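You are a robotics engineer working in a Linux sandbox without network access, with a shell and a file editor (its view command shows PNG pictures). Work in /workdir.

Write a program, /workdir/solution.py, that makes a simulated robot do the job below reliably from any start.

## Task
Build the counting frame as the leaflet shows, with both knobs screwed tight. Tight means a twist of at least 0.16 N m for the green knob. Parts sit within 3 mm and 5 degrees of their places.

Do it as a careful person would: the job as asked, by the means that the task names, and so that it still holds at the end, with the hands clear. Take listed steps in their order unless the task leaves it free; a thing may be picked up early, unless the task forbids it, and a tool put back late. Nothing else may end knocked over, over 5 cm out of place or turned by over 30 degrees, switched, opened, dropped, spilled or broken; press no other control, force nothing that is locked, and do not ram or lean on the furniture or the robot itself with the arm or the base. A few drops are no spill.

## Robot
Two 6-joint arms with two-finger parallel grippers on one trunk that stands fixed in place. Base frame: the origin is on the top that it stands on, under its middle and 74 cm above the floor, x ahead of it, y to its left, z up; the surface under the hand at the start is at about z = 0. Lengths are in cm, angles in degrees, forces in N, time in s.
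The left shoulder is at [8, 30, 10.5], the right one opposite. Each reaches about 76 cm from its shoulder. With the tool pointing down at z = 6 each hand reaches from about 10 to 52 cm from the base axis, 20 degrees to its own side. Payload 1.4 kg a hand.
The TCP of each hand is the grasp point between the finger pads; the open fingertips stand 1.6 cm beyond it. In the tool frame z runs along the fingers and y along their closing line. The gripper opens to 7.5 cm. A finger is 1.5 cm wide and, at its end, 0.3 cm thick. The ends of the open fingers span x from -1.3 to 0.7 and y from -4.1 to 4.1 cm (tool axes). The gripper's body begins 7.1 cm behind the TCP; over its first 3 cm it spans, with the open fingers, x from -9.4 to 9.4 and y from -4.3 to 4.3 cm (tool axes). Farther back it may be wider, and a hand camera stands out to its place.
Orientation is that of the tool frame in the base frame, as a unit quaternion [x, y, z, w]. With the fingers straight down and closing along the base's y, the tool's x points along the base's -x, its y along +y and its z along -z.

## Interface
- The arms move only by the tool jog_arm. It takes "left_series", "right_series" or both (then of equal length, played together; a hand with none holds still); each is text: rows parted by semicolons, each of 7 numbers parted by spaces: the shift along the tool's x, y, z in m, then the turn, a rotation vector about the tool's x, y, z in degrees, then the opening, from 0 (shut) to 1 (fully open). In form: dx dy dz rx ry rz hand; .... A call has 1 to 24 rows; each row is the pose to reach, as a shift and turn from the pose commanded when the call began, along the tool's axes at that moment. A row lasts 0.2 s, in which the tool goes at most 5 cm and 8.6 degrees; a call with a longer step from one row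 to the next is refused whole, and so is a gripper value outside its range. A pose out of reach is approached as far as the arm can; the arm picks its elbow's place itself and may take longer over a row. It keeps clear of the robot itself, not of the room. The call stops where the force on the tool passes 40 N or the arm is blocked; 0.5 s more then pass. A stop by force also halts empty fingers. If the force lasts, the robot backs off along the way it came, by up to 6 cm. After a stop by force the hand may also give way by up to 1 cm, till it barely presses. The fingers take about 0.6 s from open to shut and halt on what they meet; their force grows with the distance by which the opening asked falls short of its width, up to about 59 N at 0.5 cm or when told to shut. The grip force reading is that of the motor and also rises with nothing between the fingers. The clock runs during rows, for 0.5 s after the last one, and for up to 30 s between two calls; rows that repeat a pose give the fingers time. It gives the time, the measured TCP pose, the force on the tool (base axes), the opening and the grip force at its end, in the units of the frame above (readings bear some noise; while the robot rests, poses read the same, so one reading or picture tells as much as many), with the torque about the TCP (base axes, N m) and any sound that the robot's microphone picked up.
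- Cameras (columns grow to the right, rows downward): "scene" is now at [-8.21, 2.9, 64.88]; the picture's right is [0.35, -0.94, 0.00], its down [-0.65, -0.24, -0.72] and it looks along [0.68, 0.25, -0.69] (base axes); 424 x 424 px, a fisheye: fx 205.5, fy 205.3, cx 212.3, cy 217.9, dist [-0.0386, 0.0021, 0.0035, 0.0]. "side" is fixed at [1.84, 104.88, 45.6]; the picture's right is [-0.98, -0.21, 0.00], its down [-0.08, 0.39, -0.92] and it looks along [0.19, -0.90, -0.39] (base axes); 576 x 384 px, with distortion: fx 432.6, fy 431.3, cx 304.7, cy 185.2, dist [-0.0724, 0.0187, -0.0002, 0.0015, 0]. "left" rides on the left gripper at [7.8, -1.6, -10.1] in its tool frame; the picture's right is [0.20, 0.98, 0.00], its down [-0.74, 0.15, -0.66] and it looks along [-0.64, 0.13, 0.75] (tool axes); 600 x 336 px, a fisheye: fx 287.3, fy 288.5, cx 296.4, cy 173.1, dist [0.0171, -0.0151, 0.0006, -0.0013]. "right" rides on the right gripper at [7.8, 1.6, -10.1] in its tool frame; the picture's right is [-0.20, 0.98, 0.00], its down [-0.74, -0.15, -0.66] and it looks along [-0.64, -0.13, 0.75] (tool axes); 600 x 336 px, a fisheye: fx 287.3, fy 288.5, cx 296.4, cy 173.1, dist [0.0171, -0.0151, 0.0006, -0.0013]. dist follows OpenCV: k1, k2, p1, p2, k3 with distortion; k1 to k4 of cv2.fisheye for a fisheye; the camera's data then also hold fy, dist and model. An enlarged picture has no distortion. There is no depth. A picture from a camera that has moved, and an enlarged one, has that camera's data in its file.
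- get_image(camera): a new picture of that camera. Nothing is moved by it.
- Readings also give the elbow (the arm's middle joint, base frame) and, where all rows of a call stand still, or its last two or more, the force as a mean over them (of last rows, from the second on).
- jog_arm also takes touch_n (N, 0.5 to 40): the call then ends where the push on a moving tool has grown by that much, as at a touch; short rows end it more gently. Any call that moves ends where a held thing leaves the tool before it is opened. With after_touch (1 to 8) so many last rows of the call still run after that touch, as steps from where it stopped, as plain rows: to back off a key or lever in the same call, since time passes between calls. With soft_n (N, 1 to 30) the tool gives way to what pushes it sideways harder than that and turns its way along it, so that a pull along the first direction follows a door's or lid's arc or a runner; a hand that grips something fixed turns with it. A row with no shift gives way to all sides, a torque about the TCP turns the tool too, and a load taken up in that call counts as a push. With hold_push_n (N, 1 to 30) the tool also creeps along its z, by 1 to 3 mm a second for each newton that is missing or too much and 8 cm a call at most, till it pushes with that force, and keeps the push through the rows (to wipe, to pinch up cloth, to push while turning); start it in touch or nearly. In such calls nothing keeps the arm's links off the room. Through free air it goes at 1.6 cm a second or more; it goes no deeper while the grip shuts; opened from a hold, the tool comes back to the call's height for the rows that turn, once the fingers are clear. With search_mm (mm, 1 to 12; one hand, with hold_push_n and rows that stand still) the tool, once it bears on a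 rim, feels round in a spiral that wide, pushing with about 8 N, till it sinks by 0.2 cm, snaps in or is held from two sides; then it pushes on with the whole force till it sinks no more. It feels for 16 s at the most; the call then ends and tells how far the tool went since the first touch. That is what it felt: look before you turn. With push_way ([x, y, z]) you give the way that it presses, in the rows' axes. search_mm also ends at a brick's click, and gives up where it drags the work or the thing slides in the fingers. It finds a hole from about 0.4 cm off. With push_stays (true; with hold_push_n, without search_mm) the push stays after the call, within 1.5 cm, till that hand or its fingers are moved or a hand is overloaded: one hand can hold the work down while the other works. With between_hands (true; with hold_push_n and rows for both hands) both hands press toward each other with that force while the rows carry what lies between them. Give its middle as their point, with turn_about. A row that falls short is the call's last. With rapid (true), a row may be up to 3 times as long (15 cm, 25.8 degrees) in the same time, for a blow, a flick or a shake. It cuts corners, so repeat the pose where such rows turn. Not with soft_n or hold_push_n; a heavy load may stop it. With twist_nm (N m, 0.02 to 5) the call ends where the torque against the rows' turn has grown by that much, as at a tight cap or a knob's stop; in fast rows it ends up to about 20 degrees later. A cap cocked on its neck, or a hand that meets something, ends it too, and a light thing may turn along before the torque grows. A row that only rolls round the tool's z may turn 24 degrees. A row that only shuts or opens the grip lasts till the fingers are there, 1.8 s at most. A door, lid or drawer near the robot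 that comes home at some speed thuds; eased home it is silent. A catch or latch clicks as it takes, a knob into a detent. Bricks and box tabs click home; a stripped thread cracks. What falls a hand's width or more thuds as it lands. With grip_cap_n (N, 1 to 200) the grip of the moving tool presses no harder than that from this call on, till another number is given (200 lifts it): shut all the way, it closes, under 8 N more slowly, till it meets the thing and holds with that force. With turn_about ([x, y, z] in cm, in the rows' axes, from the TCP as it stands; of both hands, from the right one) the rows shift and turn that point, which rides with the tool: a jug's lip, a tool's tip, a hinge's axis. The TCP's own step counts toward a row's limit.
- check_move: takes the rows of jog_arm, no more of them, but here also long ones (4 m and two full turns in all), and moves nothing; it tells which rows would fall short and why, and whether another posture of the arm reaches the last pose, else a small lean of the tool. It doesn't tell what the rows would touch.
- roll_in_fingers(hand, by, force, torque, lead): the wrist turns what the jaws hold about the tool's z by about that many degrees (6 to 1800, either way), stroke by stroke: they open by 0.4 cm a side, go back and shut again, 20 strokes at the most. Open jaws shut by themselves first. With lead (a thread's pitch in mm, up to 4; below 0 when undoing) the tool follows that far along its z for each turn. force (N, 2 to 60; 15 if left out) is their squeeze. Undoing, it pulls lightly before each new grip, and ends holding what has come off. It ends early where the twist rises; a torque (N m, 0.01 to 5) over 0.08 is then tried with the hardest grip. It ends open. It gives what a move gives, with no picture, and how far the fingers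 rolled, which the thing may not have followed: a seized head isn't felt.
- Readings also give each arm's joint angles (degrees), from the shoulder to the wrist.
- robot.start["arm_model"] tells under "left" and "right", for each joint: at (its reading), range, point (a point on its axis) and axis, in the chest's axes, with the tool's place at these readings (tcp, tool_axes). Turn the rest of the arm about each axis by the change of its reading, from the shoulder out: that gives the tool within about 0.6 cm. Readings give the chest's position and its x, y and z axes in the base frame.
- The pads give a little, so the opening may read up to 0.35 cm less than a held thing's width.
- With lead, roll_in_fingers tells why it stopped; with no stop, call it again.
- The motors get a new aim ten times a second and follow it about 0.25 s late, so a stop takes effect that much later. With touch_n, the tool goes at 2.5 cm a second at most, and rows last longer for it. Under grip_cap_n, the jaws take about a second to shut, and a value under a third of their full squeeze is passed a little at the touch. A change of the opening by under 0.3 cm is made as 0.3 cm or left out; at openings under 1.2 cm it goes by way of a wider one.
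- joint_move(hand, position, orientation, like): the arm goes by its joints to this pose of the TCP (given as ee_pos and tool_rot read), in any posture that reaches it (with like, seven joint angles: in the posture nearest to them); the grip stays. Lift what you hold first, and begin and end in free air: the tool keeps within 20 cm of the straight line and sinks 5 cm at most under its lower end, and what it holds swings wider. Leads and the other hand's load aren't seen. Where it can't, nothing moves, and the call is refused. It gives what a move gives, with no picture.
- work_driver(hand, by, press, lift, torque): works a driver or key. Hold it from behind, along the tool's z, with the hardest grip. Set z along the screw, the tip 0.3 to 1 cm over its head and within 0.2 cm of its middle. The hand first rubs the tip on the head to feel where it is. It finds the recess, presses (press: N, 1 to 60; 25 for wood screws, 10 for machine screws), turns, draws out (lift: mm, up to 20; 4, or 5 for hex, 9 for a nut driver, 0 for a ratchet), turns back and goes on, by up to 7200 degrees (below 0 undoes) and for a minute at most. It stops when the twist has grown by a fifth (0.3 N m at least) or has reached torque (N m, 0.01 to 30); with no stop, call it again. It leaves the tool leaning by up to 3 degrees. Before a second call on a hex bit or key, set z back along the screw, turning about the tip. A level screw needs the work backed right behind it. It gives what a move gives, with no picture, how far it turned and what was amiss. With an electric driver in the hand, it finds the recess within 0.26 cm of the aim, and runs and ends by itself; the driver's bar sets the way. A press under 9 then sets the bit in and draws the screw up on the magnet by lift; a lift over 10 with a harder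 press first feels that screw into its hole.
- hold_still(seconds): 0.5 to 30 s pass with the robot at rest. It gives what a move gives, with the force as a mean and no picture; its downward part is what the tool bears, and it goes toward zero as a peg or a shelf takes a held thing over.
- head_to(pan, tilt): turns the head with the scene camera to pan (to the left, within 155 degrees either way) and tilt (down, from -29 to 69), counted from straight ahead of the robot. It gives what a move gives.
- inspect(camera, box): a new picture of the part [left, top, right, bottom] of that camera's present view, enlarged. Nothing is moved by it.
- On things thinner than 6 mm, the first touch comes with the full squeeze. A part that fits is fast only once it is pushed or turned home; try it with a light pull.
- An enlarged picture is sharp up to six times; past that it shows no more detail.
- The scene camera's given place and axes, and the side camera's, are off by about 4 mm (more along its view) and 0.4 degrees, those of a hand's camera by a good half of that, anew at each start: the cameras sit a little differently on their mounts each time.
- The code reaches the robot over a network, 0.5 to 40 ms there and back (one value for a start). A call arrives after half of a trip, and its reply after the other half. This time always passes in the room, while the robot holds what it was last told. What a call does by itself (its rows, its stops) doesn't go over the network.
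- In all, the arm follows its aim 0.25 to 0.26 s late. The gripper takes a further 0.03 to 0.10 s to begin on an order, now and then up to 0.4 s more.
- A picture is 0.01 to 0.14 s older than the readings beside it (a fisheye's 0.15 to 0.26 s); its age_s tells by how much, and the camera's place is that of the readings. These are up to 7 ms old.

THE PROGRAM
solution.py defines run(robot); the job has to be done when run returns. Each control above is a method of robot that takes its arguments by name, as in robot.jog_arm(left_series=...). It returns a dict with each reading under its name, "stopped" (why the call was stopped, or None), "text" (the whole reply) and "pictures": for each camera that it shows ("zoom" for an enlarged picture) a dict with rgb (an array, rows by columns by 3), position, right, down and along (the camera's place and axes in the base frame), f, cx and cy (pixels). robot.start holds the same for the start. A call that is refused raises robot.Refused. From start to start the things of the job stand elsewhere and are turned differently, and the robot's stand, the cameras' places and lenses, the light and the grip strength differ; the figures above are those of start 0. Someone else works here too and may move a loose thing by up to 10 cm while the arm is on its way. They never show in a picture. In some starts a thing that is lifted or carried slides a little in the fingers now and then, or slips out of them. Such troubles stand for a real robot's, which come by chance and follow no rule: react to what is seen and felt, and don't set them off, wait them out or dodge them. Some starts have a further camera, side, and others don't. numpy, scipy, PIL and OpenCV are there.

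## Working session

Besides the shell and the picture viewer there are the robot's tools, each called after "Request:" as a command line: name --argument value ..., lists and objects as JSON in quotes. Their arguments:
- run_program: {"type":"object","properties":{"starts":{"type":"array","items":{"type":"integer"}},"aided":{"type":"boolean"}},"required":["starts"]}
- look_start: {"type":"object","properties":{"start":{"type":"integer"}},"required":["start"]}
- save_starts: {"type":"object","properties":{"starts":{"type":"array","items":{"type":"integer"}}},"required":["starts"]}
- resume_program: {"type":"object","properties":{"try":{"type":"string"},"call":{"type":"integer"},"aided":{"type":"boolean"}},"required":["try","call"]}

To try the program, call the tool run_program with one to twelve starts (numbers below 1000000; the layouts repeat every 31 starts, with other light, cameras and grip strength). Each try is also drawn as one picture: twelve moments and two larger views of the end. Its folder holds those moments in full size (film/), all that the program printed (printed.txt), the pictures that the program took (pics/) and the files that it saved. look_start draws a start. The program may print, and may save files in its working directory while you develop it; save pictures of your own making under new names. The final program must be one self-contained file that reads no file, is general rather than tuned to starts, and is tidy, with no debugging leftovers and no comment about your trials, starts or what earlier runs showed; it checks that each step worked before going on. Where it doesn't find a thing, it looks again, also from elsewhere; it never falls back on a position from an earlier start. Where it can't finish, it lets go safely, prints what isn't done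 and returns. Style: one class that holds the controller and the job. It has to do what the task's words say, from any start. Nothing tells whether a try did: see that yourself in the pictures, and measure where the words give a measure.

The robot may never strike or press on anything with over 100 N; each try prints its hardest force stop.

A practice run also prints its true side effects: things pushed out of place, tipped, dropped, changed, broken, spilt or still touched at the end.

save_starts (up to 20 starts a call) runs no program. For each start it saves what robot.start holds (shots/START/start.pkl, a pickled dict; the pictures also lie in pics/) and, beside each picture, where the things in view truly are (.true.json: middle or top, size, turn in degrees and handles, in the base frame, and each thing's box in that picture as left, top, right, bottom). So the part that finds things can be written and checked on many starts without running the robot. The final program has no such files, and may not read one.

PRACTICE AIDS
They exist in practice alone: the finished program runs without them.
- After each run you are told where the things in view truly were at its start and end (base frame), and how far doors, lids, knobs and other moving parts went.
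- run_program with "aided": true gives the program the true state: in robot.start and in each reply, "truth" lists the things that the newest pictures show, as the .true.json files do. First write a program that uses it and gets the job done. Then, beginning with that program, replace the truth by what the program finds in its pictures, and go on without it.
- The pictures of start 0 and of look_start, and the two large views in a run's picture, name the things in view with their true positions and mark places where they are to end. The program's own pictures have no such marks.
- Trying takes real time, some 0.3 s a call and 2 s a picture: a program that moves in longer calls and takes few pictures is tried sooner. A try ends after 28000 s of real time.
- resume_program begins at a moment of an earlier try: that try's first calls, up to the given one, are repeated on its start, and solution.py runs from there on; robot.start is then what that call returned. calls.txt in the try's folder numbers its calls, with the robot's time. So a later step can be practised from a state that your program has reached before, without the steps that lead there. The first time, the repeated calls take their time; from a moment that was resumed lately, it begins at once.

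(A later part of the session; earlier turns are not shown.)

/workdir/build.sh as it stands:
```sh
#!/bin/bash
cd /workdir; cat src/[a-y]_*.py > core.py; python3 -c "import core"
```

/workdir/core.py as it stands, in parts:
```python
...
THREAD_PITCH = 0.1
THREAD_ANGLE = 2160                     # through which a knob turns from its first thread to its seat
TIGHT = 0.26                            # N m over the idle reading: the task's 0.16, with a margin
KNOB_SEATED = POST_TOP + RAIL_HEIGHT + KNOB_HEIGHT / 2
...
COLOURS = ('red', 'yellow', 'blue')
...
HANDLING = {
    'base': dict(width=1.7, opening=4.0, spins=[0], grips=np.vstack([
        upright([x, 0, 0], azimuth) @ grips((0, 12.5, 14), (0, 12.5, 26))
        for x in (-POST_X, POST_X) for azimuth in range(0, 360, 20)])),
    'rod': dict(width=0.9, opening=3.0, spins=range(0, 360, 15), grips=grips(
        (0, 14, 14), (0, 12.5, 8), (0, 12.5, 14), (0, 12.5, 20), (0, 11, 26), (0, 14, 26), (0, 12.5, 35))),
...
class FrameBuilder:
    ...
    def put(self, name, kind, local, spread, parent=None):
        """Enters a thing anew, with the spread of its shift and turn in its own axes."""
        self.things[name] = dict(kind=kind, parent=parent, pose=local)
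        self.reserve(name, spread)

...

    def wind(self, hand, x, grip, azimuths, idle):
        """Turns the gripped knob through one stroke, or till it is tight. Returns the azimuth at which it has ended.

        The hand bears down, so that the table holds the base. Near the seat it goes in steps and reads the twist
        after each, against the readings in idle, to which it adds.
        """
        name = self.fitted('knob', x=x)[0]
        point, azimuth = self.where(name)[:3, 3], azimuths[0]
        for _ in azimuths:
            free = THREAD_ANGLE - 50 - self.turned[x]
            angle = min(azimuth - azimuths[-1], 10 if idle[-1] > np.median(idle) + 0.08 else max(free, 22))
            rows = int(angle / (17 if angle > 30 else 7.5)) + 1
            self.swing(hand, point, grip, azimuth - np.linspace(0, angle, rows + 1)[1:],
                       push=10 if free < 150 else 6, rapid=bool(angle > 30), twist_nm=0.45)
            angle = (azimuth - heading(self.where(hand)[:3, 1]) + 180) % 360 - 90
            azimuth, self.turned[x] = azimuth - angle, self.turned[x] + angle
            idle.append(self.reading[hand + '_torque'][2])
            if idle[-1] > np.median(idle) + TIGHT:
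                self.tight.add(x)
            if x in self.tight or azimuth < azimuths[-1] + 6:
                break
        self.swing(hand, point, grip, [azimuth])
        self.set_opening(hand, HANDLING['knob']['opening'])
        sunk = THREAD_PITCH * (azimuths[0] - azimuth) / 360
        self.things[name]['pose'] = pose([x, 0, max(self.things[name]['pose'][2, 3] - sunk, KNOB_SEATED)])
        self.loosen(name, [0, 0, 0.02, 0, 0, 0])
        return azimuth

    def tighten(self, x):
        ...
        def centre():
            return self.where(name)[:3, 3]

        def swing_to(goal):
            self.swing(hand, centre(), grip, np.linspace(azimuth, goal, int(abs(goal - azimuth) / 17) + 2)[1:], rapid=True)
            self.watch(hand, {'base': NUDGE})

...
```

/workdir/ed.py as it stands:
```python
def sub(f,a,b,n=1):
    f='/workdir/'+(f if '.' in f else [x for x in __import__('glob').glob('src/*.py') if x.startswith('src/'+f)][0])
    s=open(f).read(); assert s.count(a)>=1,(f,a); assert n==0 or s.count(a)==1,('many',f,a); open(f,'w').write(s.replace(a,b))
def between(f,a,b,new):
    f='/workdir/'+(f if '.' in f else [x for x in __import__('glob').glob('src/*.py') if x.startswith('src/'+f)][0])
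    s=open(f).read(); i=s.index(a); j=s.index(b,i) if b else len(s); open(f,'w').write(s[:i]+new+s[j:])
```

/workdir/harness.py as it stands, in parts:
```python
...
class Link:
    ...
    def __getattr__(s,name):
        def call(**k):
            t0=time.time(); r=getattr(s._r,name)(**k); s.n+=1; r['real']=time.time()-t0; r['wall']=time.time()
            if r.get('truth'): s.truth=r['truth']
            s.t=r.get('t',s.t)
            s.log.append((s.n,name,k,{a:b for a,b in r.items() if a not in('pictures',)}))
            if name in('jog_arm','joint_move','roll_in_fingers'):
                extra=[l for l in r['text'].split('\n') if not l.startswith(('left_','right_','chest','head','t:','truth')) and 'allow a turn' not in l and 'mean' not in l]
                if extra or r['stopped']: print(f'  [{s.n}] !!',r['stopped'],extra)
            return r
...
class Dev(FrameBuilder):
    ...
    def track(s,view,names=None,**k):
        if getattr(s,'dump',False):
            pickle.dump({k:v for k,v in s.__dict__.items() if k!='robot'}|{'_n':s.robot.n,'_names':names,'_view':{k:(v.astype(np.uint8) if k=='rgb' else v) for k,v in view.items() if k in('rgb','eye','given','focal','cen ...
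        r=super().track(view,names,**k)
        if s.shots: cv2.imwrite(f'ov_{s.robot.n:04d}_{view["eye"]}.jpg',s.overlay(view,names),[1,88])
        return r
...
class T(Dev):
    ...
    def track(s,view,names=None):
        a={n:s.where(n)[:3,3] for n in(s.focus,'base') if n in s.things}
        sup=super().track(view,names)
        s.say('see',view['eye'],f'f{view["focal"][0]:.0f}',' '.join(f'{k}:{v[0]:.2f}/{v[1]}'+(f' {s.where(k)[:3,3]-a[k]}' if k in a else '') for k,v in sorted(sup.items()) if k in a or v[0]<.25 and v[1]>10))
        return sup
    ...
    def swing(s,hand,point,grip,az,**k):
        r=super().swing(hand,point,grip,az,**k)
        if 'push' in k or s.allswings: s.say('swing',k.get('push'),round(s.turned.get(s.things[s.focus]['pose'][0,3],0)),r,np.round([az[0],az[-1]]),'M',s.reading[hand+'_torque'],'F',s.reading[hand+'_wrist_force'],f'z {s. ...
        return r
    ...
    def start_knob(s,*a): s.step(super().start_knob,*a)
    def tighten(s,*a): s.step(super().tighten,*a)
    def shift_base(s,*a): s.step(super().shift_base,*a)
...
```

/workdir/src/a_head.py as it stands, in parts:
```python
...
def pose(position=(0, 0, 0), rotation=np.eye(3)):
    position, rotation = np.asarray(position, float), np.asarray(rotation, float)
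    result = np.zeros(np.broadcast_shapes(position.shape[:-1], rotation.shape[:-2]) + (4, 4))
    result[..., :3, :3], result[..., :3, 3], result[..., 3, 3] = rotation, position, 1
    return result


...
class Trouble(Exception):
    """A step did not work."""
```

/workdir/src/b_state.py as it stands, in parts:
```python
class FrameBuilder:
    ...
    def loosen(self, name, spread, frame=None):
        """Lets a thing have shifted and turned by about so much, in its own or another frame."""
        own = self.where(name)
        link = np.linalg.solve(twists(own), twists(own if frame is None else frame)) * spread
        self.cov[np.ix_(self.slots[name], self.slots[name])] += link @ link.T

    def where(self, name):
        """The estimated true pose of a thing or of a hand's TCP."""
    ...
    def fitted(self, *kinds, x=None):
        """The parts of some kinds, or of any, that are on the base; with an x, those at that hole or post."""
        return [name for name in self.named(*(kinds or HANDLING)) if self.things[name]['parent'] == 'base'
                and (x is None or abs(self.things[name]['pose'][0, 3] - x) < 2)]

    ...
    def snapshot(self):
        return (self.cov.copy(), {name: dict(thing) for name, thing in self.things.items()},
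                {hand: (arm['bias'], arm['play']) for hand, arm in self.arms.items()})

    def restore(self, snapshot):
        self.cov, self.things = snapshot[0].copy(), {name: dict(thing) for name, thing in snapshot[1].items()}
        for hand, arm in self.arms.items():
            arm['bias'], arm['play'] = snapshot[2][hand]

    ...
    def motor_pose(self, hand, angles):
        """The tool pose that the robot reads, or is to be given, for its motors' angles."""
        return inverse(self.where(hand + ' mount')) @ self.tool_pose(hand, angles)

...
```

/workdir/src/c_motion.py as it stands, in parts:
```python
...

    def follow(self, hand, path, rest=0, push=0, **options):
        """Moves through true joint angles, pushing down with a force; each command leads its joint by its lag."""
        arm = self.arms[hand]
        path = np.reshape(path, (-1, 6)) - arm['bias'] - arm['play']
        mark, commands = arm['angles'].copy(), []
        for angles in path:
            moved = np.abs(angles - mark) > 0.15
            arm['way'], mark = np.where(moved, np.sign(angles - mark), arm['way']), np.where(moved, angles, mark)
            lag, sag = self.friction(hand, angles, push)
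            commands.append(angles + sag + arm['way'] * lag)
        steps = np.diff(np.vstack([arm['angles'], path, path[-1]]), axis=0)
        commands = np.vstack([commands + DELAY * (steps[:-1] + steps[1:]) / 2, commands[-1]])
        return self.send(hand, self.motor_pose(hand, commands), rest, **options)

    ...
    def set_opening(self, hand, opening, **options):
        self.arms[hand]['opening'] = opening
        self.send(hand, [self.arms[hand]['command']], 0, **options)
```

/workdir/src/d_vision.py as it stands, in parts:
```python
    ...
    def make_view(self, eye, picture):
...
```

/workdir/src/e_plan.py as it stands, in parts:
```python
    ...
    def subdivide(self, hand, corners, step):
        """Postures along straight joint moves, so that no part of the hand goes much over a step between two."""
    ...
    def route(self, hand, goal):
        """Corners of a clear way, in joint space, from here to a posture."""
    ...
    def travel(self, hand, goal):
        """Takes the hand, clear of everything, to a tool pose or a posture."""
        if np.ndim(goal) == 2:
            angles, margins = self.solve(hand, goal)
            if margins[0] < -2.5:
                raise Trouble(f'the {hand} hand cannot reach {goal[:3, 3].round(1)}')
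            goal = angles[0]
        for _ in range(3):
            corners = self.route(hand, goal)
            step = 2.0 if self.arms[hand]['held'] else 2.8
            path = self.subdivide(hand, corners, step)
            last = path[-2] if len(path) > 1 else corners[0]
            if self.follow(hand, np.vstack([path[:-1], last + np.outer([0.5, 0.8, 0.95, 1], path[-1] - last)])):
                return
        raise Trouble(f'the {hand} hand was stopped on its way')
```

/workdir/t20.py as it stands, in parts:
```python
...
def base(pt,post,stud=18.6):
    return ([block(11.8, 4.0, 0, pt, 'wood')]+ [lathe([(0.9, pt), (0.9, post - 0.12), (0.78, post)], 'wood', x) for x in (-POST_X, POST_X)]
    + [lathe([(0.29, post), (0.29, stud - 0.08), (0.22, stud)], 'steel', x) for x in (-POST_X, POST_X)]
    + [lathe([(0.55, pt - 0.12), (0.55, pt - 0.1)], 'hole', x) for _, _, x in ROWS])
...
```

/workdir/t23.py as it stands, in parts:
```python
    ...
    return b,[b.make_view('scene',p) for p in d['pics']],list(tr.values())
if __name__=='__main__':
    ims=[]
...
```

```bash
cd /workdir; ls runs | tail -1; grep -n -E "^==|real time|Looking|!!" runs/027_start0/printed.txt | cut -c1-250
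```

```text
027_start0
1:== start_knob(-9.8,) real 103: call 116 t=0
35:== tighten(-9.8,) real 171: call 158 t=239.2
131:== start_knob(9.8,) real 339: call 286 t=422.4
164:== tighten(9.8,) real 407: call 325 t=504.7
245:  [443] !! stopped in row 4 (left hand): the torque grew by the amount asked; the commanded pose is now the measured one ['stopped in row 4 (left hand): the torque grew by the amount asked; the commanded pose is now the measured one']
262:  [445] !! stopped in row 4 (left hand): the torque grew by the amount asked; the commanded pose is now the measured one ['stopped in row 4 (left hand): the torque grew by the amount asked; the commanded pose is now the measured one']
278:  [447] !! stopped in row 4 (left hand): the torque grew by the amount asked; the commanded pose is now the measured one ['stopped in row 4 (left hand): the torque grew by the amount asked; the commanded pose is now the measured one']
295:  [449] !! stopped in row 6 (left hand): the held thing left the tool; the commanded pose is now the measured one ['stopped in row 6 (left hand): the held thing left the tool; the commanded pose is now the measured one']
316:  [458] !! stopped in row 4 (left hand): the held thing left the tool; the commanded pose is now the measured one ['stopped in row 4 (left hand): the held thing left the tool; the commanded pose is now the measured one']
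333:  [460] !! stopped in row 4 (left hand): the force on the tool passed its limit at 40 N (the readings are from after the stop); the commanded pose is now the measured one ['stops so far: 1, the hardest at 40 N', 'stopped in row 4 (left hand): the
347:  [461] !! None ['stops so far: 1, the hardest at 40 N']
349:  [462] !! None ['stops so far: 1, the hardest at 40 N']
351:  [463] !! None ['stops so far: 1, the hardest at 40 N']
353:  [464] !! None ['stops so far: 1, the hardest at 40 N']
354:  [465] !! None ['stops so far: 1, the hardest at 40 N']
357:  [467] !! None ['stops so far: 1, the hardest at 40 N']
359:  [468] !! None ['stops so far: 1, the hardest at 40 N']
360:Looking again: the left hand has not got hold of the knob 1.
361:  [469] !! None ['stops so far: 1, the hardest at 40 N']
362:  [470] !! None ['stops so far: 1, the hardest at 40 N']
364:  [471] !! None ['stops so far: 1, the hardest at 40 N']
365:  [472] !! None ['stops so far: 1, the hardest at 40 N']
391:== tighten(9.8,) real 623: call 479 t=736.0
393:  [480] !! None ['stops so far: 1, the hardest at 40 N']
394:  [481] !! None ['stops so far: 1, the hardest at 40 N']
397:  [483] !! None ['stops so far: 1, the hardest at 40 N']
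400:  [485] !! None ['stops so far: 1, the hardest at 40 N']
402:  [486] !! None ['stops so far: 1, the hardest at 40 N']
405:  [487] !! None ['stops so far: 1, the hardest at 40 N']
409:  [490] !! None ['stops so far: 1, the hardest at 40 N']
410:  [491] !! stopped in row 3 (left hand): the torque grew by the amount asked; the commanded pose is now the measured one ['stops so far: 1, the hardest at 40 N', 'stopped in row 3 (left hand): the torque grew by the amount asked; the commanded po
425:  [492] !! None ['stops so far: 1, the hardest at 40 N']
427:  [493] !! stopped in row 4 (left hand): the torque grew by the amount asked; the commanded pose is now the measured one ['stops so far: 1, the hardest at 40 N', 'stopped in row 4 (left hand): the torque grew by the amount asked; the commanded po
443:  [494] !! None ['stops so far: 1, the hardest at 40 N']
445:  [495] !! stopped in row 4 (left hand): the torque grew by the amount asked; the commanded pose is now the measured one ['stops so far: 1, the hardest at 40 N', 'stopped in row 4 (left hand): the torque grew by the amount asked; the commanded po
460:  [496] !! None ['stops so far: 1, the hardest at 40 N']
462:  [497] !! None ['stops so far: 1, the hardest at 40 N']
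464:  [498] !! None ['stops so far: 1, the hardest at 40 N']
466:  [499] !! None ['stops so far: 1, the hardest at 40 N']
468:  [500] !! None ['stops so far: 1, the hardest at 40 N']
470:  [501] !! None ['stops so far: 1, the hardest at 40 N']
472:  [502] !! None ['stops so far: 1, the hardest at 40 N']
474:  [503] !! None ['stops so far: 1, the hardest at 40 N']
476:  [504] !! None ['stops so far: 1, the hardest at 40 N']
478:  [505] !! None ['stops so far: 1, the hardest at 40 N']
480:  [506] !! None ['stops so far: 1, the hardest at 40 N']
482:  [507] !! None ['stops so far: 1, the hardest at 40 N']
484:  [508] !! None ['stops so far: 1, the hardest at 40 N']
486:  [509] !! None ['stops so far: 1, the hardest at 40 N']
488:  [510] !! None ['stops so far: 1, the hardest at 40 N']
490:  [511] !! None ['stops so far: 1, the hardest at 40 N']
491:  [512] !! None ['stops so far: 1, the hardest at 40 N']
494:  [514] !! None ['stops so far: 1, the hardest at 40 N']
497:  [515] !! None ['stops so far: 1, the hardest at 40 N']
499:  [516] !! None ['stops so far: 1, the hardest at 40 N']
500:  [517] !! None ['stops so far: 1, the hardest at 40 N']
503:real time 688 calls 517 t 793.6
```

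```bash
cd /workdir; sed -i "s/'allow a turn' not in l/'allow a turn' not in l and 'stops so far' not in l/" harness.py; cat > sw.sh <<'E'
#!/bin/bash
grep -v -E "^(left_|right_|chest|head|t:|stop|[a-z ]*joints allow|\s*$)|stops so far" | sed -E 's/ \| est-true/ e/; s/ lean 0.0//; s/ true//g; s/ +/ /g' | cut -c1-${1:-200}
E
chmod +x sw.sh; sed -n '20,34p;42,62p;112,130p' runs/027_start0/printed.txt | ./sw.sh; echo; sed -n '228,360p;405,490p' runs/027_start0/printed.txt | ./sw.sh
```

```text
 [141] see scene f1186 base:0.67/122 [ 0.02 0.35 -0. ] knob 2:0.30/6 [-0. 0.35 -0.01] rod 1:0.00/12
 [143] settle x2 0.28 -> 0.04
 [144] see left f287 base:0.74/67 [ 0.01 0.02 -0. ] knob 2:0.59/32 [-0.06 0.02 0.01]
 [145] see left f916 base:0.82/52 [-0. 0. 0.] knob 2:0.37/104 [-0.03 0. 0. ]
 [146] see scene f1192 base:0.69/125 [ 0.01 0. -0. ] knob 2:0.42/6 [ 0.03 -0.01 -0.01]
 [146] poised knob 2: [17.3, -10.6, 20.3] yaw -157.0 tilt 2 e [-0.47 0.09 0.11] lean 0.8 | base est-true [-0.28 -0.01 -0. ]
 [147] nod short 0.13 F [-1.3, 5.0, -4.2] knob 2: [17.3, -10.7, 19.7] yaw -157.0 tilt 1 e [-0.4 0.05 -0.02] lean 0.4
 [148] swing 3 0 True [ -39. -129.] M [0.01, -0.17, 0.11] F [-5.2, 5.6, -3.5] z 19.22 [17.3, -10.6, 19.3] yaw 106.0 tilt 1 e [-0.26 0.13 -0.08] lean 0.3 [20.1, -1.2, 9.3] yaw 73.0 tilt 0 
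 [149] confirm left ['knob 2', 'base'] 0.55/32 0.06/4 | 0.63/33 0.06/4 | 0.55/32 0.15/4 [0.02 0.06 0.14] [ 0.04 0.03 -0. ]
 [153] confirm scene ['base'] 0.76/236 | 0.76/236 [ 0.16 -0.04 -0. ]
 [154] swing None 0 True [-129. -129.] M [-0.11, -0.14, 0.13] F [-5.2, 5.7, -5.7] z 19.36 [17.4, -10.6, 19.3] yaw 104.0 tilt 1 e [-0.13 0.02 0.06] lean 0.7 [20.1, -1.2, 9.3] yaw 73.0 tilt 1 
 [156] swing None 96 True [-129. -81.] M [0.05, 0.01, -0.09] F [2.7, -5.4, 1.5] z 19.30 [17.2, -10.6, 19.3] yaw 104.0 tilt 0 e [-0.13 -0. 0. ] [20.0, -1.2, 9.3] yaw 73.0 tilt 0 
 [157] glide [0.06 0.06 0.38] rot [-0.2 -0.2 -0.1] F [-0.5, -1.2, -2.1]
 [158] see left f287 base:0.58/6 [-0.14 0.11 0. ] knob 2:0.59/31 [-0.1 0.1 0.03]
 done knob 2: [17.2, -10.6, 19.3] yaw 104.0 tilt 0 e [-0.23 0.1 0.04]
 [164] confirm scene ['base'] 0.74/235 | 0.74/235 [ 0.05 -0.04 0. ]
 [165] glide [0.11 0.02 0.36] rot [-0.7 -0.2 0.2] F [1.0, 0.2, 2.7]
 [166] nod short 0.19 F [-0.2, 1.2, 1.9] knob 2: [17.2, -10.6, 19.3] yaw 104.0 tilt 0 e [-0.29 0.04 0.01]
 [166] at knob 2: [17.2, -10.6, 19.3] yaw 104.0 tilt 0 e [-0.29 0.04 0.01]
 [167] swing None 0 True [-60. -15.] M [0.01, 0.09, -0.09] F [3.1, 8.3, -4.8] z 19.31 [17.2, -10.6, 19.3] yaw 104.0 tilt 0 e [-0.29 0.04 0.01] [20.0, -1.2, 9.3] yaw 73.0 tilt 0 
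 [168] confirm left ['base'] 0.71/98 | 0.70/99 [-0.12 -0.06 -0. ]
 [169] settle x1 0.71 -> 0.12
 [171] swing 6 0 True [ -30. -135.] M [0.0, -0.13, 0.08] F [-4.8, 3.1, -0.5] z 19.31 [17.3, -10.6, 19.3] yaw -16.0 tilt 0 e [-0.44 -0.02 0.01] [20.1, -1.2, 9.3] yaw 73.0 tilt 0 
 [172] swing None 0 True [-135. -135.] M [0.05, 0.05, -0.1] F [4.1, -7.5, 3.1] z 19.31 [17.3, -10.6, 19.2] yaw -16.0 tilt 0 e [-0.44 -0.02 0.11] [20.1, -1.2, 9.3] yaw 74.0 tilt 0 
 [174] swing None 216 True [-120. -15.] M [-0.03, 0.08, -0.09] F [3.0, 9.1, -6.0] z 19.28 [17.3, -10.6, 19.2] yaw -16.0 tilt 0 e [-0.44 -0.04 0.08] [20.1, -1.2, 9.3] yaw 74.0 tilt 0 
 [175] confirm left ['base'] 0.72/100 | 0.71/100 [-0.01 0.04 -0. ]
 [176] settle x1 0.47 -> 0.09
 [178] swing 6 0 True [ -30. -135.] M [0.11, -0.01, 0.08] F [-3.5, 3.8, 1.3] z 19.27 [17.3, -10.6, 19.2] yaw -136.0 tilt 0 e [-0.45 -0.01 0.07] [20.1, -1.2, 9.3] yaw 74.0 tilt 0 
 [179] swing None 0 True [-134. -134.] M [0.13, 0.16, -0.07] F [5.2, -6.8, 4.8] z 19.27 [17.3, -10.6, 19.2] yaw -135.0 tilt 0 e [-0.45 -0.01 0.07] [20.0, -1.2, 9.3] yaw 74.0 tilt 0 
 [181] swing None 335 True [-117. -15.] M [-0.01, 0.05, -0.08] F [2.2, 6.7, -4.5] z 19.24 [17.3, -10.6, 19.2] yaw -135.0 tilt 0 e [-0.45 -0.01 0.04] [20.1, -1.2, 9.3] yaw 74.0 tilt 0 
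 [182] confirm left ['base'] 0.69/99 | 0.69/99 [ 0.01 0.06 -0. ]
 [183] settle x1 0.45 -> 0.05
 [185] swing 6 0 True [ -30. -135.] M [-0.06, -0.19, 0.13] F [-5.3, 3.7, -0.2] z 19.24 [17.4, -10.6, 19.2] yaw 105.0 tilt 0 e [-0.56 0.06 0.04] [20.1, -1.2, 9.3] yaw 74.0 tilt 0 
 [186] swing None 0 True [-135. -135.] M [0.24, -0.02, -0.08] F [5.2, -8.4, 4.5] z 19.24 [17.3, -10.6, 19.2] yaw 105.0 tilt 0 e [-0.46 0.06 0.04] [20.0, -1.2, 9.3] yaw 74.0 tilt 0 
 [188] swing None 454 True [-120. -15.] M [-0.05, 0.07, -0.06] F [1.6, 9.0, -5.9] z 19.20 [17.3, -10.6, 19.2] yaw 105.0 tilt 0 e [-0.46 0.06 0. ] [20.1, -1.2, 9.3] yaw 74.0 tilt 0 
 [189] confirm left ['base'] 0.69/101 | 0.66/102 [ 0.04 -0.09 -0. ]
 [263] swing None 1891 True [-120. -15.] M [-0.02, 0.12, -0.09] F [1.8, 9.0, -5.7] z 18.75 [17.3, -10.6, 18.8] yaw 114.0 tilt 0 e [-0.25 0.15 -0.05] [20.1, -1.2, 9.3] yaw 74.0 tilt 0 
 [264] confirm left ['base'] 0.67/110 | 0.68/110 [-0.11 -0.07 -0. ]
 [266] swing 6 0 True [ -30. -135.] M [0.07, 0.06, 0.11] F [-4.8, 3.3, 1.0] z 18.75 [17.3, -10.6, 18.7] yaw -5.0 tilt 0 e [-0.31 0.06 0.05] [20.1, -1.2, 9.3] yaw 74.0 tilt 0 
 [267] swing None 0 True [-135. -135.] M [0.14, 0.2, -0.01] F [3.4, -7.6, 4.6] z 18.75 [17.3, -10.6, 18.7] yaw -5.0 tilt 0 e [-0.31 0.06 0.05] [20.1, -1.2, 9.3] yaw 74.0 tilt 0 
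 [269] swing None 2010 True [-120. -15.] M [-0.02, 0.08, -0.1] F [1.9, 8.2, -5.9] z 18.72 [17.3, -10.6, 18.7] yaw -5.0 tilt 0 e [-0.31 0.06 0.02] [20.1, -1.2, 9.3] yaw 74.0 tilt 0 
 [270] confirm left ['base'] 0.72/111 | 0.71/111 [-0.08 -0.07 -0. ]
 [272] swing 10 0 True [ -31. -114.] M [0.03, -0.04, 0.11] F [-2.7, 2.8, 7.0] z 18.72 [17.3, -10.6, 18.7] yaw -102.0 tilt 0 e [-0.34 -0.02 0.02] [20.1, -1.2, 9.3] yaw 74.0 tilt 0 
 [273] swing 10 0 True [-121. -135.] M [0.07, 0.03, 0.13] F [-3.5, 3.0, 6.9] z 18.72 [17.3, -10.6, 18.7] yaw -121.0 tilt 0 e [-0.34 -0.02 0.02] [20.1, -1.2, 9.3] yaw 74.0 tilt 0 
 [274] swing None 0 True [-135. -135.] M [0.16, 0.19, 0.03] F [3.9, -8.5, 3.9] z 18.72 [17.3, -10.6, 18.7] yaw -121.0 tilt 0 e [-0.34 -0.02 0.02] [20.0, -1.2, 9.3] yaw 74.0 tilt 0 
 [276] swing None 2130 True [-120. -15.] M [0.01, 0.09, -0.05] F [1.1, 5.5, -3.7] z 18.70 [17.3, -10.6, 18.7] yaw -121.0 tilt 0 e [-0.34 -0.02 -0. ] [20.1, -1.2, 9.3] yaw 74.0 tilt 0 
 [277] confirm left ['base'] 0.73/110 | 0.71/109 [0.19 0.14 0. ]
 [279] swing 10 0 True [-22. -37.] M [0.17, -0.09, 0.1] F [-1.2, -6.2, 11.2] z 18.69 [17.3, -10.6, 18.7] yaw -143.0 tilt 0 e [-0.25 0.14 -0.01] [20.0, -1.2, 9.3] yaw 73.0 tilt 0 
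 [280] swing 10 0 True [-45. -59.] M [0.11, 0.0, 0.16] F [-1.3, -5.2, 11.1] z 18.69 [17.3, -10.6, 18.7] yaw -165.0 tilt 0 e [-0.25 0.14 -0.01] [20.0, -1.2, 9.3] yaw 73.0 tilt 0 
 [281] swing 10 0 True [-67. -81.] M [0.07, -0.01, 0.41] F [-1.0, -4.2, 8.8] z 18.69 [17.3, -10.6, 18.7] yaw 175.0 tilt 0 e [-0.25 0.14 -0.01] [20.0, -1.2, 9.3] yaw 73.0 tilt 0 
 [282] swing None 0 True [-81. -81.] M [-0.11, 0.03, 0.11] F [-3.4, 3.8, -5.3] z 18.69 [17.3, -10.6, 18.7] yaw 175.0 tilt 0 e [-0.25 0.14 -0.01] [20.0, -1.2, 9.3] yaw 73.0 tilt 0 
 [284] swing None 2196 True [-75. -75.] M [-0.04, -0.05, -0.09] F [1.0, 1.4, 0.4] z 18.70 [17.3, -10.6, 18.7] yaw 175.0 tilt 0 e [-0.25 0.14 -0. ] [20.0, -1.2, 9.3] yaw 73.0 tilt 0 
 [285] confirm left ['base'] 0.67/24 | 0.66/24 [-0.18 -0.04 0. ]
 [286] glide [ 0.11 -0.02 0.24] rot [-0.1 -0.1 0.3] F [1.6, -0.8, -2.3]
 done knob 2: [17.3, -10.6, 18.7] yaw 175.0 tilt 0 e [-0.4 0.1 -0.01]

 [417] confirm left ['base'] 0.74/26 | 0.74/26 [0.05 0.04 0. ]
 [419] swing 6 0 True [ -7. -117.] M [0.18, 0.12, 0.14] F [-3.3, 0.6, 1.7] z 18.81 [23.1, 9.0, 18.8] yaw 83.0 tilt 0 e [-0.32 -0.01 0.01] [21.6, -0.7, 9.3] yaw 81.0 tilt 0 
 [420] swing None 0 True [-117. -117.] M [0.21, 0.06, -0.03] F [4.9, -2.0, 3.3] z 18.81 [23.1, 9.0, 18.8] yaw 82.0 tilt 0 e [-0.32 -0.01 0.01] [21.6, -0.7, 9.3] yaw 81.0 tilt 0 
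 [422] swing None 1428 True [-101. 9.] M [-0.07, 0.06, -0.02] F [0.7, 3.8, -4.1] z 18.78 [23.1, 9.0, 18.8] yaw 82.0 tilt 0 e [-0.32 -0.01 -0.02] [21.6, -0.7, 9.3] yaw 81.0 tilt 0 
 [423] confirm left ['base'] 0.74/26 | 0.75/26 [ 0.23 -0.01 0. ]
 [425] swing 6 0 True [ -7. -117.] M [0.04, 0.05, 0.08] F [-3.9, 1.1, 0.7] z 18.79 [23.1, 9.0, 18.8] yaw -42.0 tilt 0 e [-0.24 0.01 -0.01] [21.7, -0.7, 9.3] yaw 81.0 tilt 0 
 [426] swing None 0 True [-117. -117.] M [0.26, 0.03, -0.06] F [3.4, -2.8, 4.1] z 18.79 [23.1, 9.0, 18.8] yaw -42.0 tilt 0 e [-0.24 0.01 -0.01] [21.7, -0.7, 9.3] yaw 81.0 tilt 0 
 [428] swing None 1554 True [-101. 9.] M [-0.03, 0.03, -0.1] F [0.9, 4.2, -4.6] z 18.75 [23.1, 9.0, 18.8] yaw -41.0 tilt 0 e [-0.24 0.01 -0.05] [21.7, -0.7, 9.3] yaw 81.0 tilt 0 
 [429] confirm left ['base'] 0.76/26 | 0.76/26 [-0. 0.05 0. ]
 [431] swing 6 0 True [ -7. -117.] M [0.03, -0.19, 0.11] F [-2.3, -0.8, 0.6] z 18.75 [23.1, 9.1, 18.7] yaw -164.0 tilt 0 e [-0.3 -0.03 0.05] [21.8, -0.6, 9.3] yaw 82.0 tilt 0 
 [432] swing None 0 True [-117. -117.] M [0.09, 0.06, -0.06] F [5.8, -1.2, 3.7] z 18.75 [23.1, 9.1, 18.7] yaw -164.0 tilt 0 e [-0.3 -0.03 0.05] [21.7, -0.6, 9.3] yaw 82.0 tilt 0 
 [434] swing None 1679 True [-101. 9.] M [-0.06, 0.09, -0.09] F [1.6, 3.3, -4.2] z 18.71 [23.1, 9.1, 18.7] yaw -164.0 tilt 0 e [-0.3 -0.03 0.01] [21.7, -0.6, 9.3] yaw 82.0 tilt 0 
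 [435] confirm left ['base'] 0.79/27 | 0.79/27 [0.08 0.07 0. ]
 [437] swing 6 0 True [ -7. -117.] M [0.03, 0.17, 0.15] F [-3.8, 0.8, 1.2] z 18.71 [22.9, 9.1, 18.7] yaw 80.0 tilt 0 e [-0.13 0.06 0.01] [21.1, -0.6, 9.3] yaw 79.0 tilt 0 
 [438] swing None 0 True [-117. -117.] M [-0.06, 0.18, -0.16] F [6.0, -0.6, 2.7] z 18.71 [22.9, 9.1, 18.7] yaw 80.0 tilt 1 e [-0.13 0.06 0.01] [21.1, -0.6, 9.3] yaw 79.0 tilt 1 
 [440] swing None 1805 True [-101. 9.] M [-0.05, 0.07, -0.06] F [0.7, 4.2, -4.3] z 18.70 [23.0, 9.1, 18.7] yaw 80.0 tilt 0 e [-0.23 0.06 -0. ] [21.2, -0.6, 9.3] yaw 79.0 tilt 0 
 [441] confirm left ['base'] 0.71/26 | 0.77/27 [-0.15 0.02 0. ]
 [443] !! stopped in row 4 (left hand): the torque grew by the amount asked; the commanded pose is now the measured one ['stopped in row 4 (left hand): the torque grew by the amount asked; the command
 [443] swing 6 0 False [ -7. -117.] M [0.02, 0.1, -0.43] F [1.2, 5.1, 0.4] z 18.73 [23.3, 8.6, 18.7] yaw 53.0 tilt 0 e [-0.3 0.51 0.03] [18.6, 0.0, 9.3] yaw 62.0 tilt 0 
still [0.7, 2.1, 0.4] [0.24, -0.16, -0.17] [-0.03 0.08 -0.01]
 [445] !! stopped in row 4 (left hand): the torque grew by the amount asked; the commanded pose is now the measured one ['stopped in row 4 (left hand): the torque grew by the amount asked; the command
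 [445] swing 6 0 False [ -37. -117.] M [0.16, -0.28, -0.14] F [1.6, -3.1, 2.8] z 18.73 [22.4, 8.4, 18.7] yaw 27.0 tilt 1 e [0.6 0.71 0.03] [15.5, 1.4, 9.3] yaw 46.0 tilt 0 
ght_ee_pos: [-23.09, -53.81, 25.19]
still [1.9, -1.4, 3.7] [0.26, -0.14, -0.15] [-0.11 0.13 0. ]
 [447] !! stopped in row 4 (left hand): the torque grew by the amount asked; the commanded pose is now the measured one ['stopped in row 4 (left hand): the torque grew by the amount asked; the command
 [447] swing 6 0 False [ -71. -117.] M [0.0, -0.01, -0.31] F [3.9, 1.6, 2.9] z 18.73 [22.4, 8.7, 18.7] yaw 24.0 tilt 0 e [0.6 0.41 0.03] [15.3, 2.0, 9.3] yaw 43.0 tilt 0 
still [4.6, 0.3, 4.5] [0.0, 0.05, -0.35] [-0.15 0.11 0.03]
 [449] !! stopped in row 6 (left hand): the held thing left the tool; the commanded pose is now the measured one ['stopped in row 6 (left hand): the held thing left the tool; the commanded pose is now
 [449] swing 6 0 False [ -95. -117.] M [-0.09, 0.01, -0.06] F [0.6, -0.3, 0.3] z 18.73 [22.6, 8.5, 18.7] yaw 24.0 tilt 0 e [0.4 0.61 0.03] [15.4, 1.9, 9.3] yaw 42.0 tilt 0 
36.7]
still [-0.2, 0.3, 0.3] [0.04, -0.03, -0.03] [ 0.01 -0. -0. ]
 [451] swing None 0 True [-112. -112.] M [0.11, -0.06, -0.02] F [4.6, 0.4, 3.3] z 18.73 [23.1, 8.0, 18.7] yaw 22.0 tilt 0 e [-0.1 1.11 0.03] [15.7, 1.7, 9.3] yaw 40.0 tilt 0 
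 [453] swing None 1926 True [-97. 9.] M [-0.04, 0.07, -0.07] F [1.4, 3.7, -3.6] z 18.70 [23.2, 8.0, 18.7] yaw 22.0 tilt 0 e [-0.2 1.11 -0. ] [15.7, 1.7, 9.3] yaw 40.0 tilt 0 
 [454] confirm left ['base'] 0.01/27 | 0.61/25 [-0.52 -1.06 -0. ]
 [456] settle x2 0.94 -> 0.11
 [458] !! stopped in row 4 (left hand): the held thing left the tool; the commanded pose is now the measured one ['stopped in row 4 (left hand): the held thing left the tool; the commanded pose is now
 [458] swing 6 0 False [ -7. -117.] M [0.02, -0.06, -0.01] F [-0.8, 0.4, 2.9] z 18.69 [23.6, 7.4, 18.8] yaw 20.0 tilt 2 e [-0.8 0.59 -0.11] [15.7, 1.5, 9.4] yaw 38.0 tilt 2 
.41]
still [-0.5, 1.5, 2.2] [-0.01, -0.07, -0.1] [-0.02 0. -0.02]
 [460] swing 10 0 False [ -53. -117.] M [0.05, 0.03, -0.08] F [2.2, -0.7, 3.4] z 18.69 [23.3, 7.8, 18.7] yaw 20.0 tilt 0 e [-0.5 0.19 -0.01] [15.6, 1.7, 9.3] yaw 38.0 tilt 0 
_wrist_force: [-0.1, -0.8, 0.4]
still [2.0, 0.0, 2.5] [0.08, 0.04, -0.07] [-0.01 0. -0.01]
 [462] swing 10 0 True [ -72. -117.] M [0.06, -0.08, 0.08] F [-4.5, 1.1, -3.1] z 18.69 [23.3, 7.8, 18.7] yaw 20.0 tilt 0 e [-0.5 0.19 -0.01] [15.6, 1.7, 9.3] yaw 38.0 tilt 0 
 [463] swing None 0 True [-113. -113.] M [0.09, -0.08, -0.03] F [1.1, 0.4, -2.4] z 18.69 [23.8, 7.2, 18.8] yaw 19.0 tilt 2 e [-1. 0.79 -0.11] [15.9, 1.4, 9.4] yaw 38.0 tilt 2 
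 [465] swing None 2048 True [-98. 7.] M [-0.08, 0.14, -0.07] F [1.3, 4.3, -5.5] z 18.70 [24.1, 7.0, 18.7] yaw 16.0 tilt 0 e [-1.3 0.99 -0. ] [16.0, 1.4, 9.3] yaw 35.0 tilt 0 
 [466] confirm left ['base'] 0.02/28 | 0.66/31 [ 0.25 -0.86 0. ]
 [467] settle x1 1.26 -> 0.10
Looking again: the left hand has not got hold of the knob 1.
 [487] swing None 0 True [-36. 9.] M [-0.05, 0.04, -0.1] F [-0.5, 5.8, -3.8] z 18.69 [24.7, 6.9, 18.7] yaw 15.0 tilt 0 e [-0.06 0.05 -0.01] [16.5, 1.4, 9.3] yaw 34.0 tilt 0 
 [488] confirm left ['base'] 0.89/9 | 0.89/9 [-0.08 -0.06 -0. ]
 [489] confirm scene ['base'] 0.80/140 | 0.80/140 [-0.11 -0. -0. ]
 [491] swing 10 0 False [ -7. -53.] M [0.11, -0.11, -0.37] F [-0.4, 4.6, -0.9] z 18.69 [24.4, 7.1, 18.7] yaw 12.0 tilt 0 e [ 0.06 -0.22 -0.01] [16.3, 1.6, 9.3] yaw 34.0 tilt 0 
still [-1.4, 3.5, 0.2] [0.31, -0.1, -0.06] [-0.09 0.2 0.01]
 [493] swing 10 0 False [-23. -53.] M [0.0, -0.14, -0.34] F [1.0, 0.4, 0.3] z 18.69 [24.4, 7.0, 18.7] yaw 7.0 tilt 0 e [ 0.06 -0.12 -0.01] [16.3, 1.6, 9.3] yaw 34.0 tilt 0 
still [1.0, 1.1, 0.6] [0.08, -0.21, -0.25] [-0.01 0.01 0. ]
 [495] swing 10 0 False [-48. -62.] M [0.19, -0.28, -0.1] F [1.2, 0.2, -1.3] z 18.69 [24.5, 7.1, 18.7] yaw 8.0 tilt 0 e [-0.04 -0.22 -0.01] [16.4, 1.4, 9.3] yaw 35.0 tilt 0 
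still [0.8, 0.7, 0.0] [0.26, -0.21, -0.05] [-0.04 0.09 -0.02]
 [497] swing 10 0 True [-51. -66.] M [0.06, -0.09, 0.34] F [-0.6, -2.5, 5.3] z 18.69 [24.4, 7.0, 18.7] yaw -6.0 tilt 0 e [ 0.06 -0.12 -0.01] [16.3, 1.6, 9.3] yaw 34.0 tilt 0 
 [498] swing 10 0 True [-68. -73.] M [0.06, -0.32, 0.57] F [-3.3, -0.4, 4.1] z 18.69 [24.4, 7.0, 18.7] yaw -12.0 tilt 0 e [ 0.06 -0.12 -0.01] [16.3, 1.6, 9.3] yaw 34.0 tilt 0 
 [499] swing 15 0 True [-74. -74.] M [0.13, -0.14, 0.43] F [0.2, -4.2, 10.7] z 18.69 [24.4, 7.0, 18.7] yaw -13.0 tilt 0 e [ 0.06 -0.12 -0.01] [16.3, 1.6, 9.3] yaw 34.0 tilt 0 
 [500] swing 15 0 True [-79. -79.] M [0.15, -0.27, 0.55] F [-2.6, -1.0, 9.2] z 18.69 [24.4, 7.0, 18.7] yaw -14.0 tilt 0 e [ 0.06 -0.12 -0.01] [16.3, 1.6, 9.3] yaw 34.0 tilt 0 
 [501] swing 15 0 True [-84. -84.] M [0.14, -0.19, 0.51] F [-2.3, -1.0, 9.2] z 18.69 [24.4, 7.0, 18.7] yaw -15.0 tilt 0 e [ 0.06 -0.12 -0.01] [16.3, 1.6, 9.3] yaw 34.0 tilt 0 
 [502] swing 15 0 True [-89. -89.] M [0.17, -0.25, 0.44] F [-3.2, -2.2, 9.6] z 18.69 [24.4, 7.0, 18.7] yaw -15.0 tilt 0 e [ 0.06 -0.12 -0.01] [16.3, 1.6, 9.3] yaw 34.0 tilt 0 
 [503] swing 15 0 True [-94. -94.] M [0.01, -0.37, 0.39] F [-3.9, -0.2, 8.6] z 18.69 [24.4, 7.0, 18.7] yaw -16.0 tilt 0 e [ 0.06 -0.12 -0.01] [16.3, 1.6, 9.3] yaw 34.0 tilt 0 
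 [504] swing 15 0 True [-99. -99.] M [0.18, -0.26, 0.61] F [-3.0, -1.2, 9.4] z 18.69 [24.4, 7.0, 18.7] yaw -17.0 tilt 0 e [ 0.06 -0.12 -0.01] [16.3, 1.6, 9.3] yaw 34.0 tilt 0 
 [505] swing 15 0 True [-104. -104.] M [0.06, -0.18, 0.56] F [-3.7, -0.4, 8.4] z 18.69 [24.4, 7.0, 18.7] yaw -21.0 tilt 0 e [ 0.06 -0.12 -0.01] [16.3, 1.6, 9.3] yaw 34.0 tilt 0 
 [506] swing 15 0 True [-109. -109.] M [0.19, -0.21, 0.69] F [-3.6, -1.1, 9.5] z 18.69 [24.4, 7.0, 18.7] yaw -26.0 tilt 0 e [ 0.06 -0.12 -0.01] [16.3, 1.6, 9.3] yaw 34.0 tilt 0 
 [507] swing 15 0 True [-114. -114.] M [0.17, -0.15, 0.69] F [-3.5, -0.2, 9.9] z 18.69 [24.4, 7.0, 18.7] yaw -30.0 tilt 0 e [ 0.06 -0.12 -0.01] [16.3, 1.6, 9.3] yaw 34.0 tilt 0 
 [508] swing 15 0 True [-119. -119.] M [0.12, -0.14, 0.57] F [-3.3, -0.4, 9.2] z 18.69 [24.4, 7.0, 18.7] yaw -35.0 tilt 0 e [ 0.06 -0.12 -0.01] [16.3, 1.6, 9.3] yaw 34.0 tilt 0 
 [509] swing 15 0 True [-124. -124.] M [0.03, -0.3, 0.69] F [-4.7, -0.5, 8.0] z 18.69 [24.4, 7.0, 18.7] yaw -39.0 tilt 0 e [ 0.06 -0.12 -0.01] [16.3, 1.6, 9.3] yaw 34.0 tilt 0 
 [510] swing None 0 True [-119. -119.] M [0.11, 0.08, -0.13] F [3.2, -3.0, 0.3] z 18.69 [24.4, 7.1, 18.9] yaw -39.0 tilt 1 e [ 0.06 -0.22 -0.21] [16.4, 1.6, 9.5] yaw 34.0 tilt 1 
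```

```bash
cd /workdir; python3 - <<'E'
from ed import *
sub('c','''    def follow(self, hand, path, rest=0, push=0, **options):
        """Moves through true joint angles, pushing down with a force; each command leads its joint by its lag."""
        arm = self.arms[hand]
        path = np.reshape(path, (-1, 6)) - arm['bias'] - arm['play']
''','''    def follow(self, hand, path, ease=False, push=0, **options):
        """Moves through true joint angles, pushing down with a force; each command leads its joint by its lag."""
        arm = self.arms[hand]
        path = np.vstack([arm['angles'], np.reshape(path, (-1, 6)) - arm['bias'] - arm['play']])
        if ease:
            path = np.vstack([path[:-1], path[-2] + np.outer([0.5, 0.8, 0.95, 1], path[-1] - path[-2])])
''')
sub('c',"        for angles in path:\n","        for angles in path[1:]:\n")
sub('c',"np.vstack([arm['angles'], path, path[-1]])","np.vstack([path, path[-1]])")
sub('c',"self.motor_pose(hand, commands), rest, **options)","self.motor_pose(hand, commands), 0, **options)")
between('e',"            corners = self.route(hand, goal)","        raise Trouble(f'the {hand} hand was stopped",'''            path = self.subdivide(hand, self.route(hand, goal), 2.0 if self.arms[hand]['held'] else 2.8)
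            if self.follow(hand, path, ease=True):
                return
''')
between('h',"    def wind(","    def tighten(",'''    def wind(self, hand, x, grip, azimuths, idle):
        """Turns the gripped knob through one stroke, or till it is tight. Returns the azimuth at which it has ended.

        The hand bears down, so that the table holds the base. Near the seat it goes in steps and reads the twist
        after each, against the readings in idle, to which it adds.
        """
        name = self.fitted('knob', x=x)[0]
        point, azimuth = self.where(name)[:3, 3], azimuths[0]
        while x not in self.tight and azimuth > azimuths[-1] + 5:
            free = THREAD_ANGLE - 70 - self.turned[x]
            angle = min(azimuth - azimuths[-1], 9 if idle[-1] > np.median(idle) + 0.08 else max(free, 18))
            options = dict(push=6, rapid=True, twist_nm=0.4) if angle > 25 else dict(push=10)
            part = azimuth - np.linspace(0, angle, int(angle / (17 if angle > 25 else 6.5)) + 2)[1:]
            if not self.swing(hand, point, grip, part, **options):
                self.turned[x] = max(self.turned[x], THREAD_ANGLE - 70)
                raise Trouble(f'the {hand} hand was stopped in turning the {name}')
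            azimuth, self.turned[x] = part[-1], self.turned[x] + angle
            idle.append(self.reading[hand + '_torque'][2])
            if idle[-1] > np.median(idle) + TIGHT:
                self.tight.add(x)
        self.swing(hand, point, grip, [azimuth])
        self.set_opening(hand, HANDLING['knob']['opening'])
        sunk = THREAD_PITCH * (azimuths[0] - azimuth) / 360
        self.things[name]['pose'] = pose([x, 0, max(self.things[name]['pose'][2, 3] - sunk, KNOB_SEATED)])
        self.loosen(name, [0, 0, 0.02, 0, 0, 0])
        return azimuth

''')
sub('h',"            self.swing(hand, centre(), grip, np.linspace(azimuth, goal, int(abs(goal - azimuth) / 17) + 2)[1:], rapid=True)\n",
"            steps = np.linspace(azimuth, goal, int(abs(goal - azimuth) / 17) + 2)[1:]\n            self.swing(hand, centre(), grip, steps, ease=True, rapid=True)\n")
E
./build.sh; cat > t32.py <<'E'
from harness import *
import glob
def load(f):
    d=pickle.load(open(f,'rb')); b=Dev.__new__(Dev); b.__dict__.update(d); b.shots=False; b.dump=False
    v=d['_view']; pic=dict(rgb=v['rgb'],right=v['given'][:3,0],down=v['given'][:3,1],along=v['given'][:3,2],position=v['given'][:3,3],f=v['focal'][0],fy=v['focal'][1],cx=v['centre'][0],cy=v['centre'][1])
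    if v['fisheye'] is not None: pic.update(model='fisheye',dist=v['fisheye'])
    return b,b.make_view(v['eye'],pic)
if __name__=='__main__':
  for n in (94,131,161,197,226,259,290,325,355,386,420,458,492,531,763):
    b,v=load(f'runs/022_start0/tr_{n:04d}.pkl')
    new=b.fitted()[-1]; ck=pickle.load(open(f'runs/022_start0/ck_{max(c for c in (57,94,131,161,197,226,259,290,325,355,386,420,458,492,725) if c<n)}.pkl','rb'))
    new=[k for k in b.fitted() if ck['things'][k]['parent']!='base'][0]
    s=b.snapshot(); sup=b.track(v); out=f'{n} {new} {np.round(sup.get(new,(0,0)),2)}'
    k=b.things[new]['kind']
    if k in COLOURS:
        b.restore(s); b.put('ph',k,pose([0,0,2.6])@b.things[new]['pose'],[.1,.1,.05,0,0,0],'base'); out+=f' phantom {np.round(b.track(v).get("ph",(0,0)),2)}'
    print(out)
E
python3 t32.py
```

```text
94 rod 3 [ 0.51 58.  ]
131 rod 2 [ 0.46 57.  ]
161 rod 1 [ 0.32 56.  ]
197 red 1 [0.76 8.  ] phantom [ 0.11 15.  ]
226 red 2 [ 0.66 19.  ] phantom [ 0.06 24.  ]
259 yellow 1 [0.85 7.  ] phantom [ 0.1 15. ]
290 yellow 2 [ 0.84 13.  ] phantom [ 0.08 23.  ]
325 yellow 3 [ 0.66 23.  ] phantom [ 0.05 26.  ]
355 blue 3 [0.86 9.  ] phantom [ 0.07 17.  ]
386 blue 2 [ 0.63 21.  ] phantom [ 0.06 24.  ]
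420 blue 4 [ 0.68 24.  ] phantom [ 0.04 26.  ]
458 blue 1 [ 0.66 26.  ] phantom [ 0.05 29.  ]
492 rail [ 0.43 75.  ]
531 knob 2 [ 0.67 31.  ]
763 knob 1 [ 0.67 32.  ]
```

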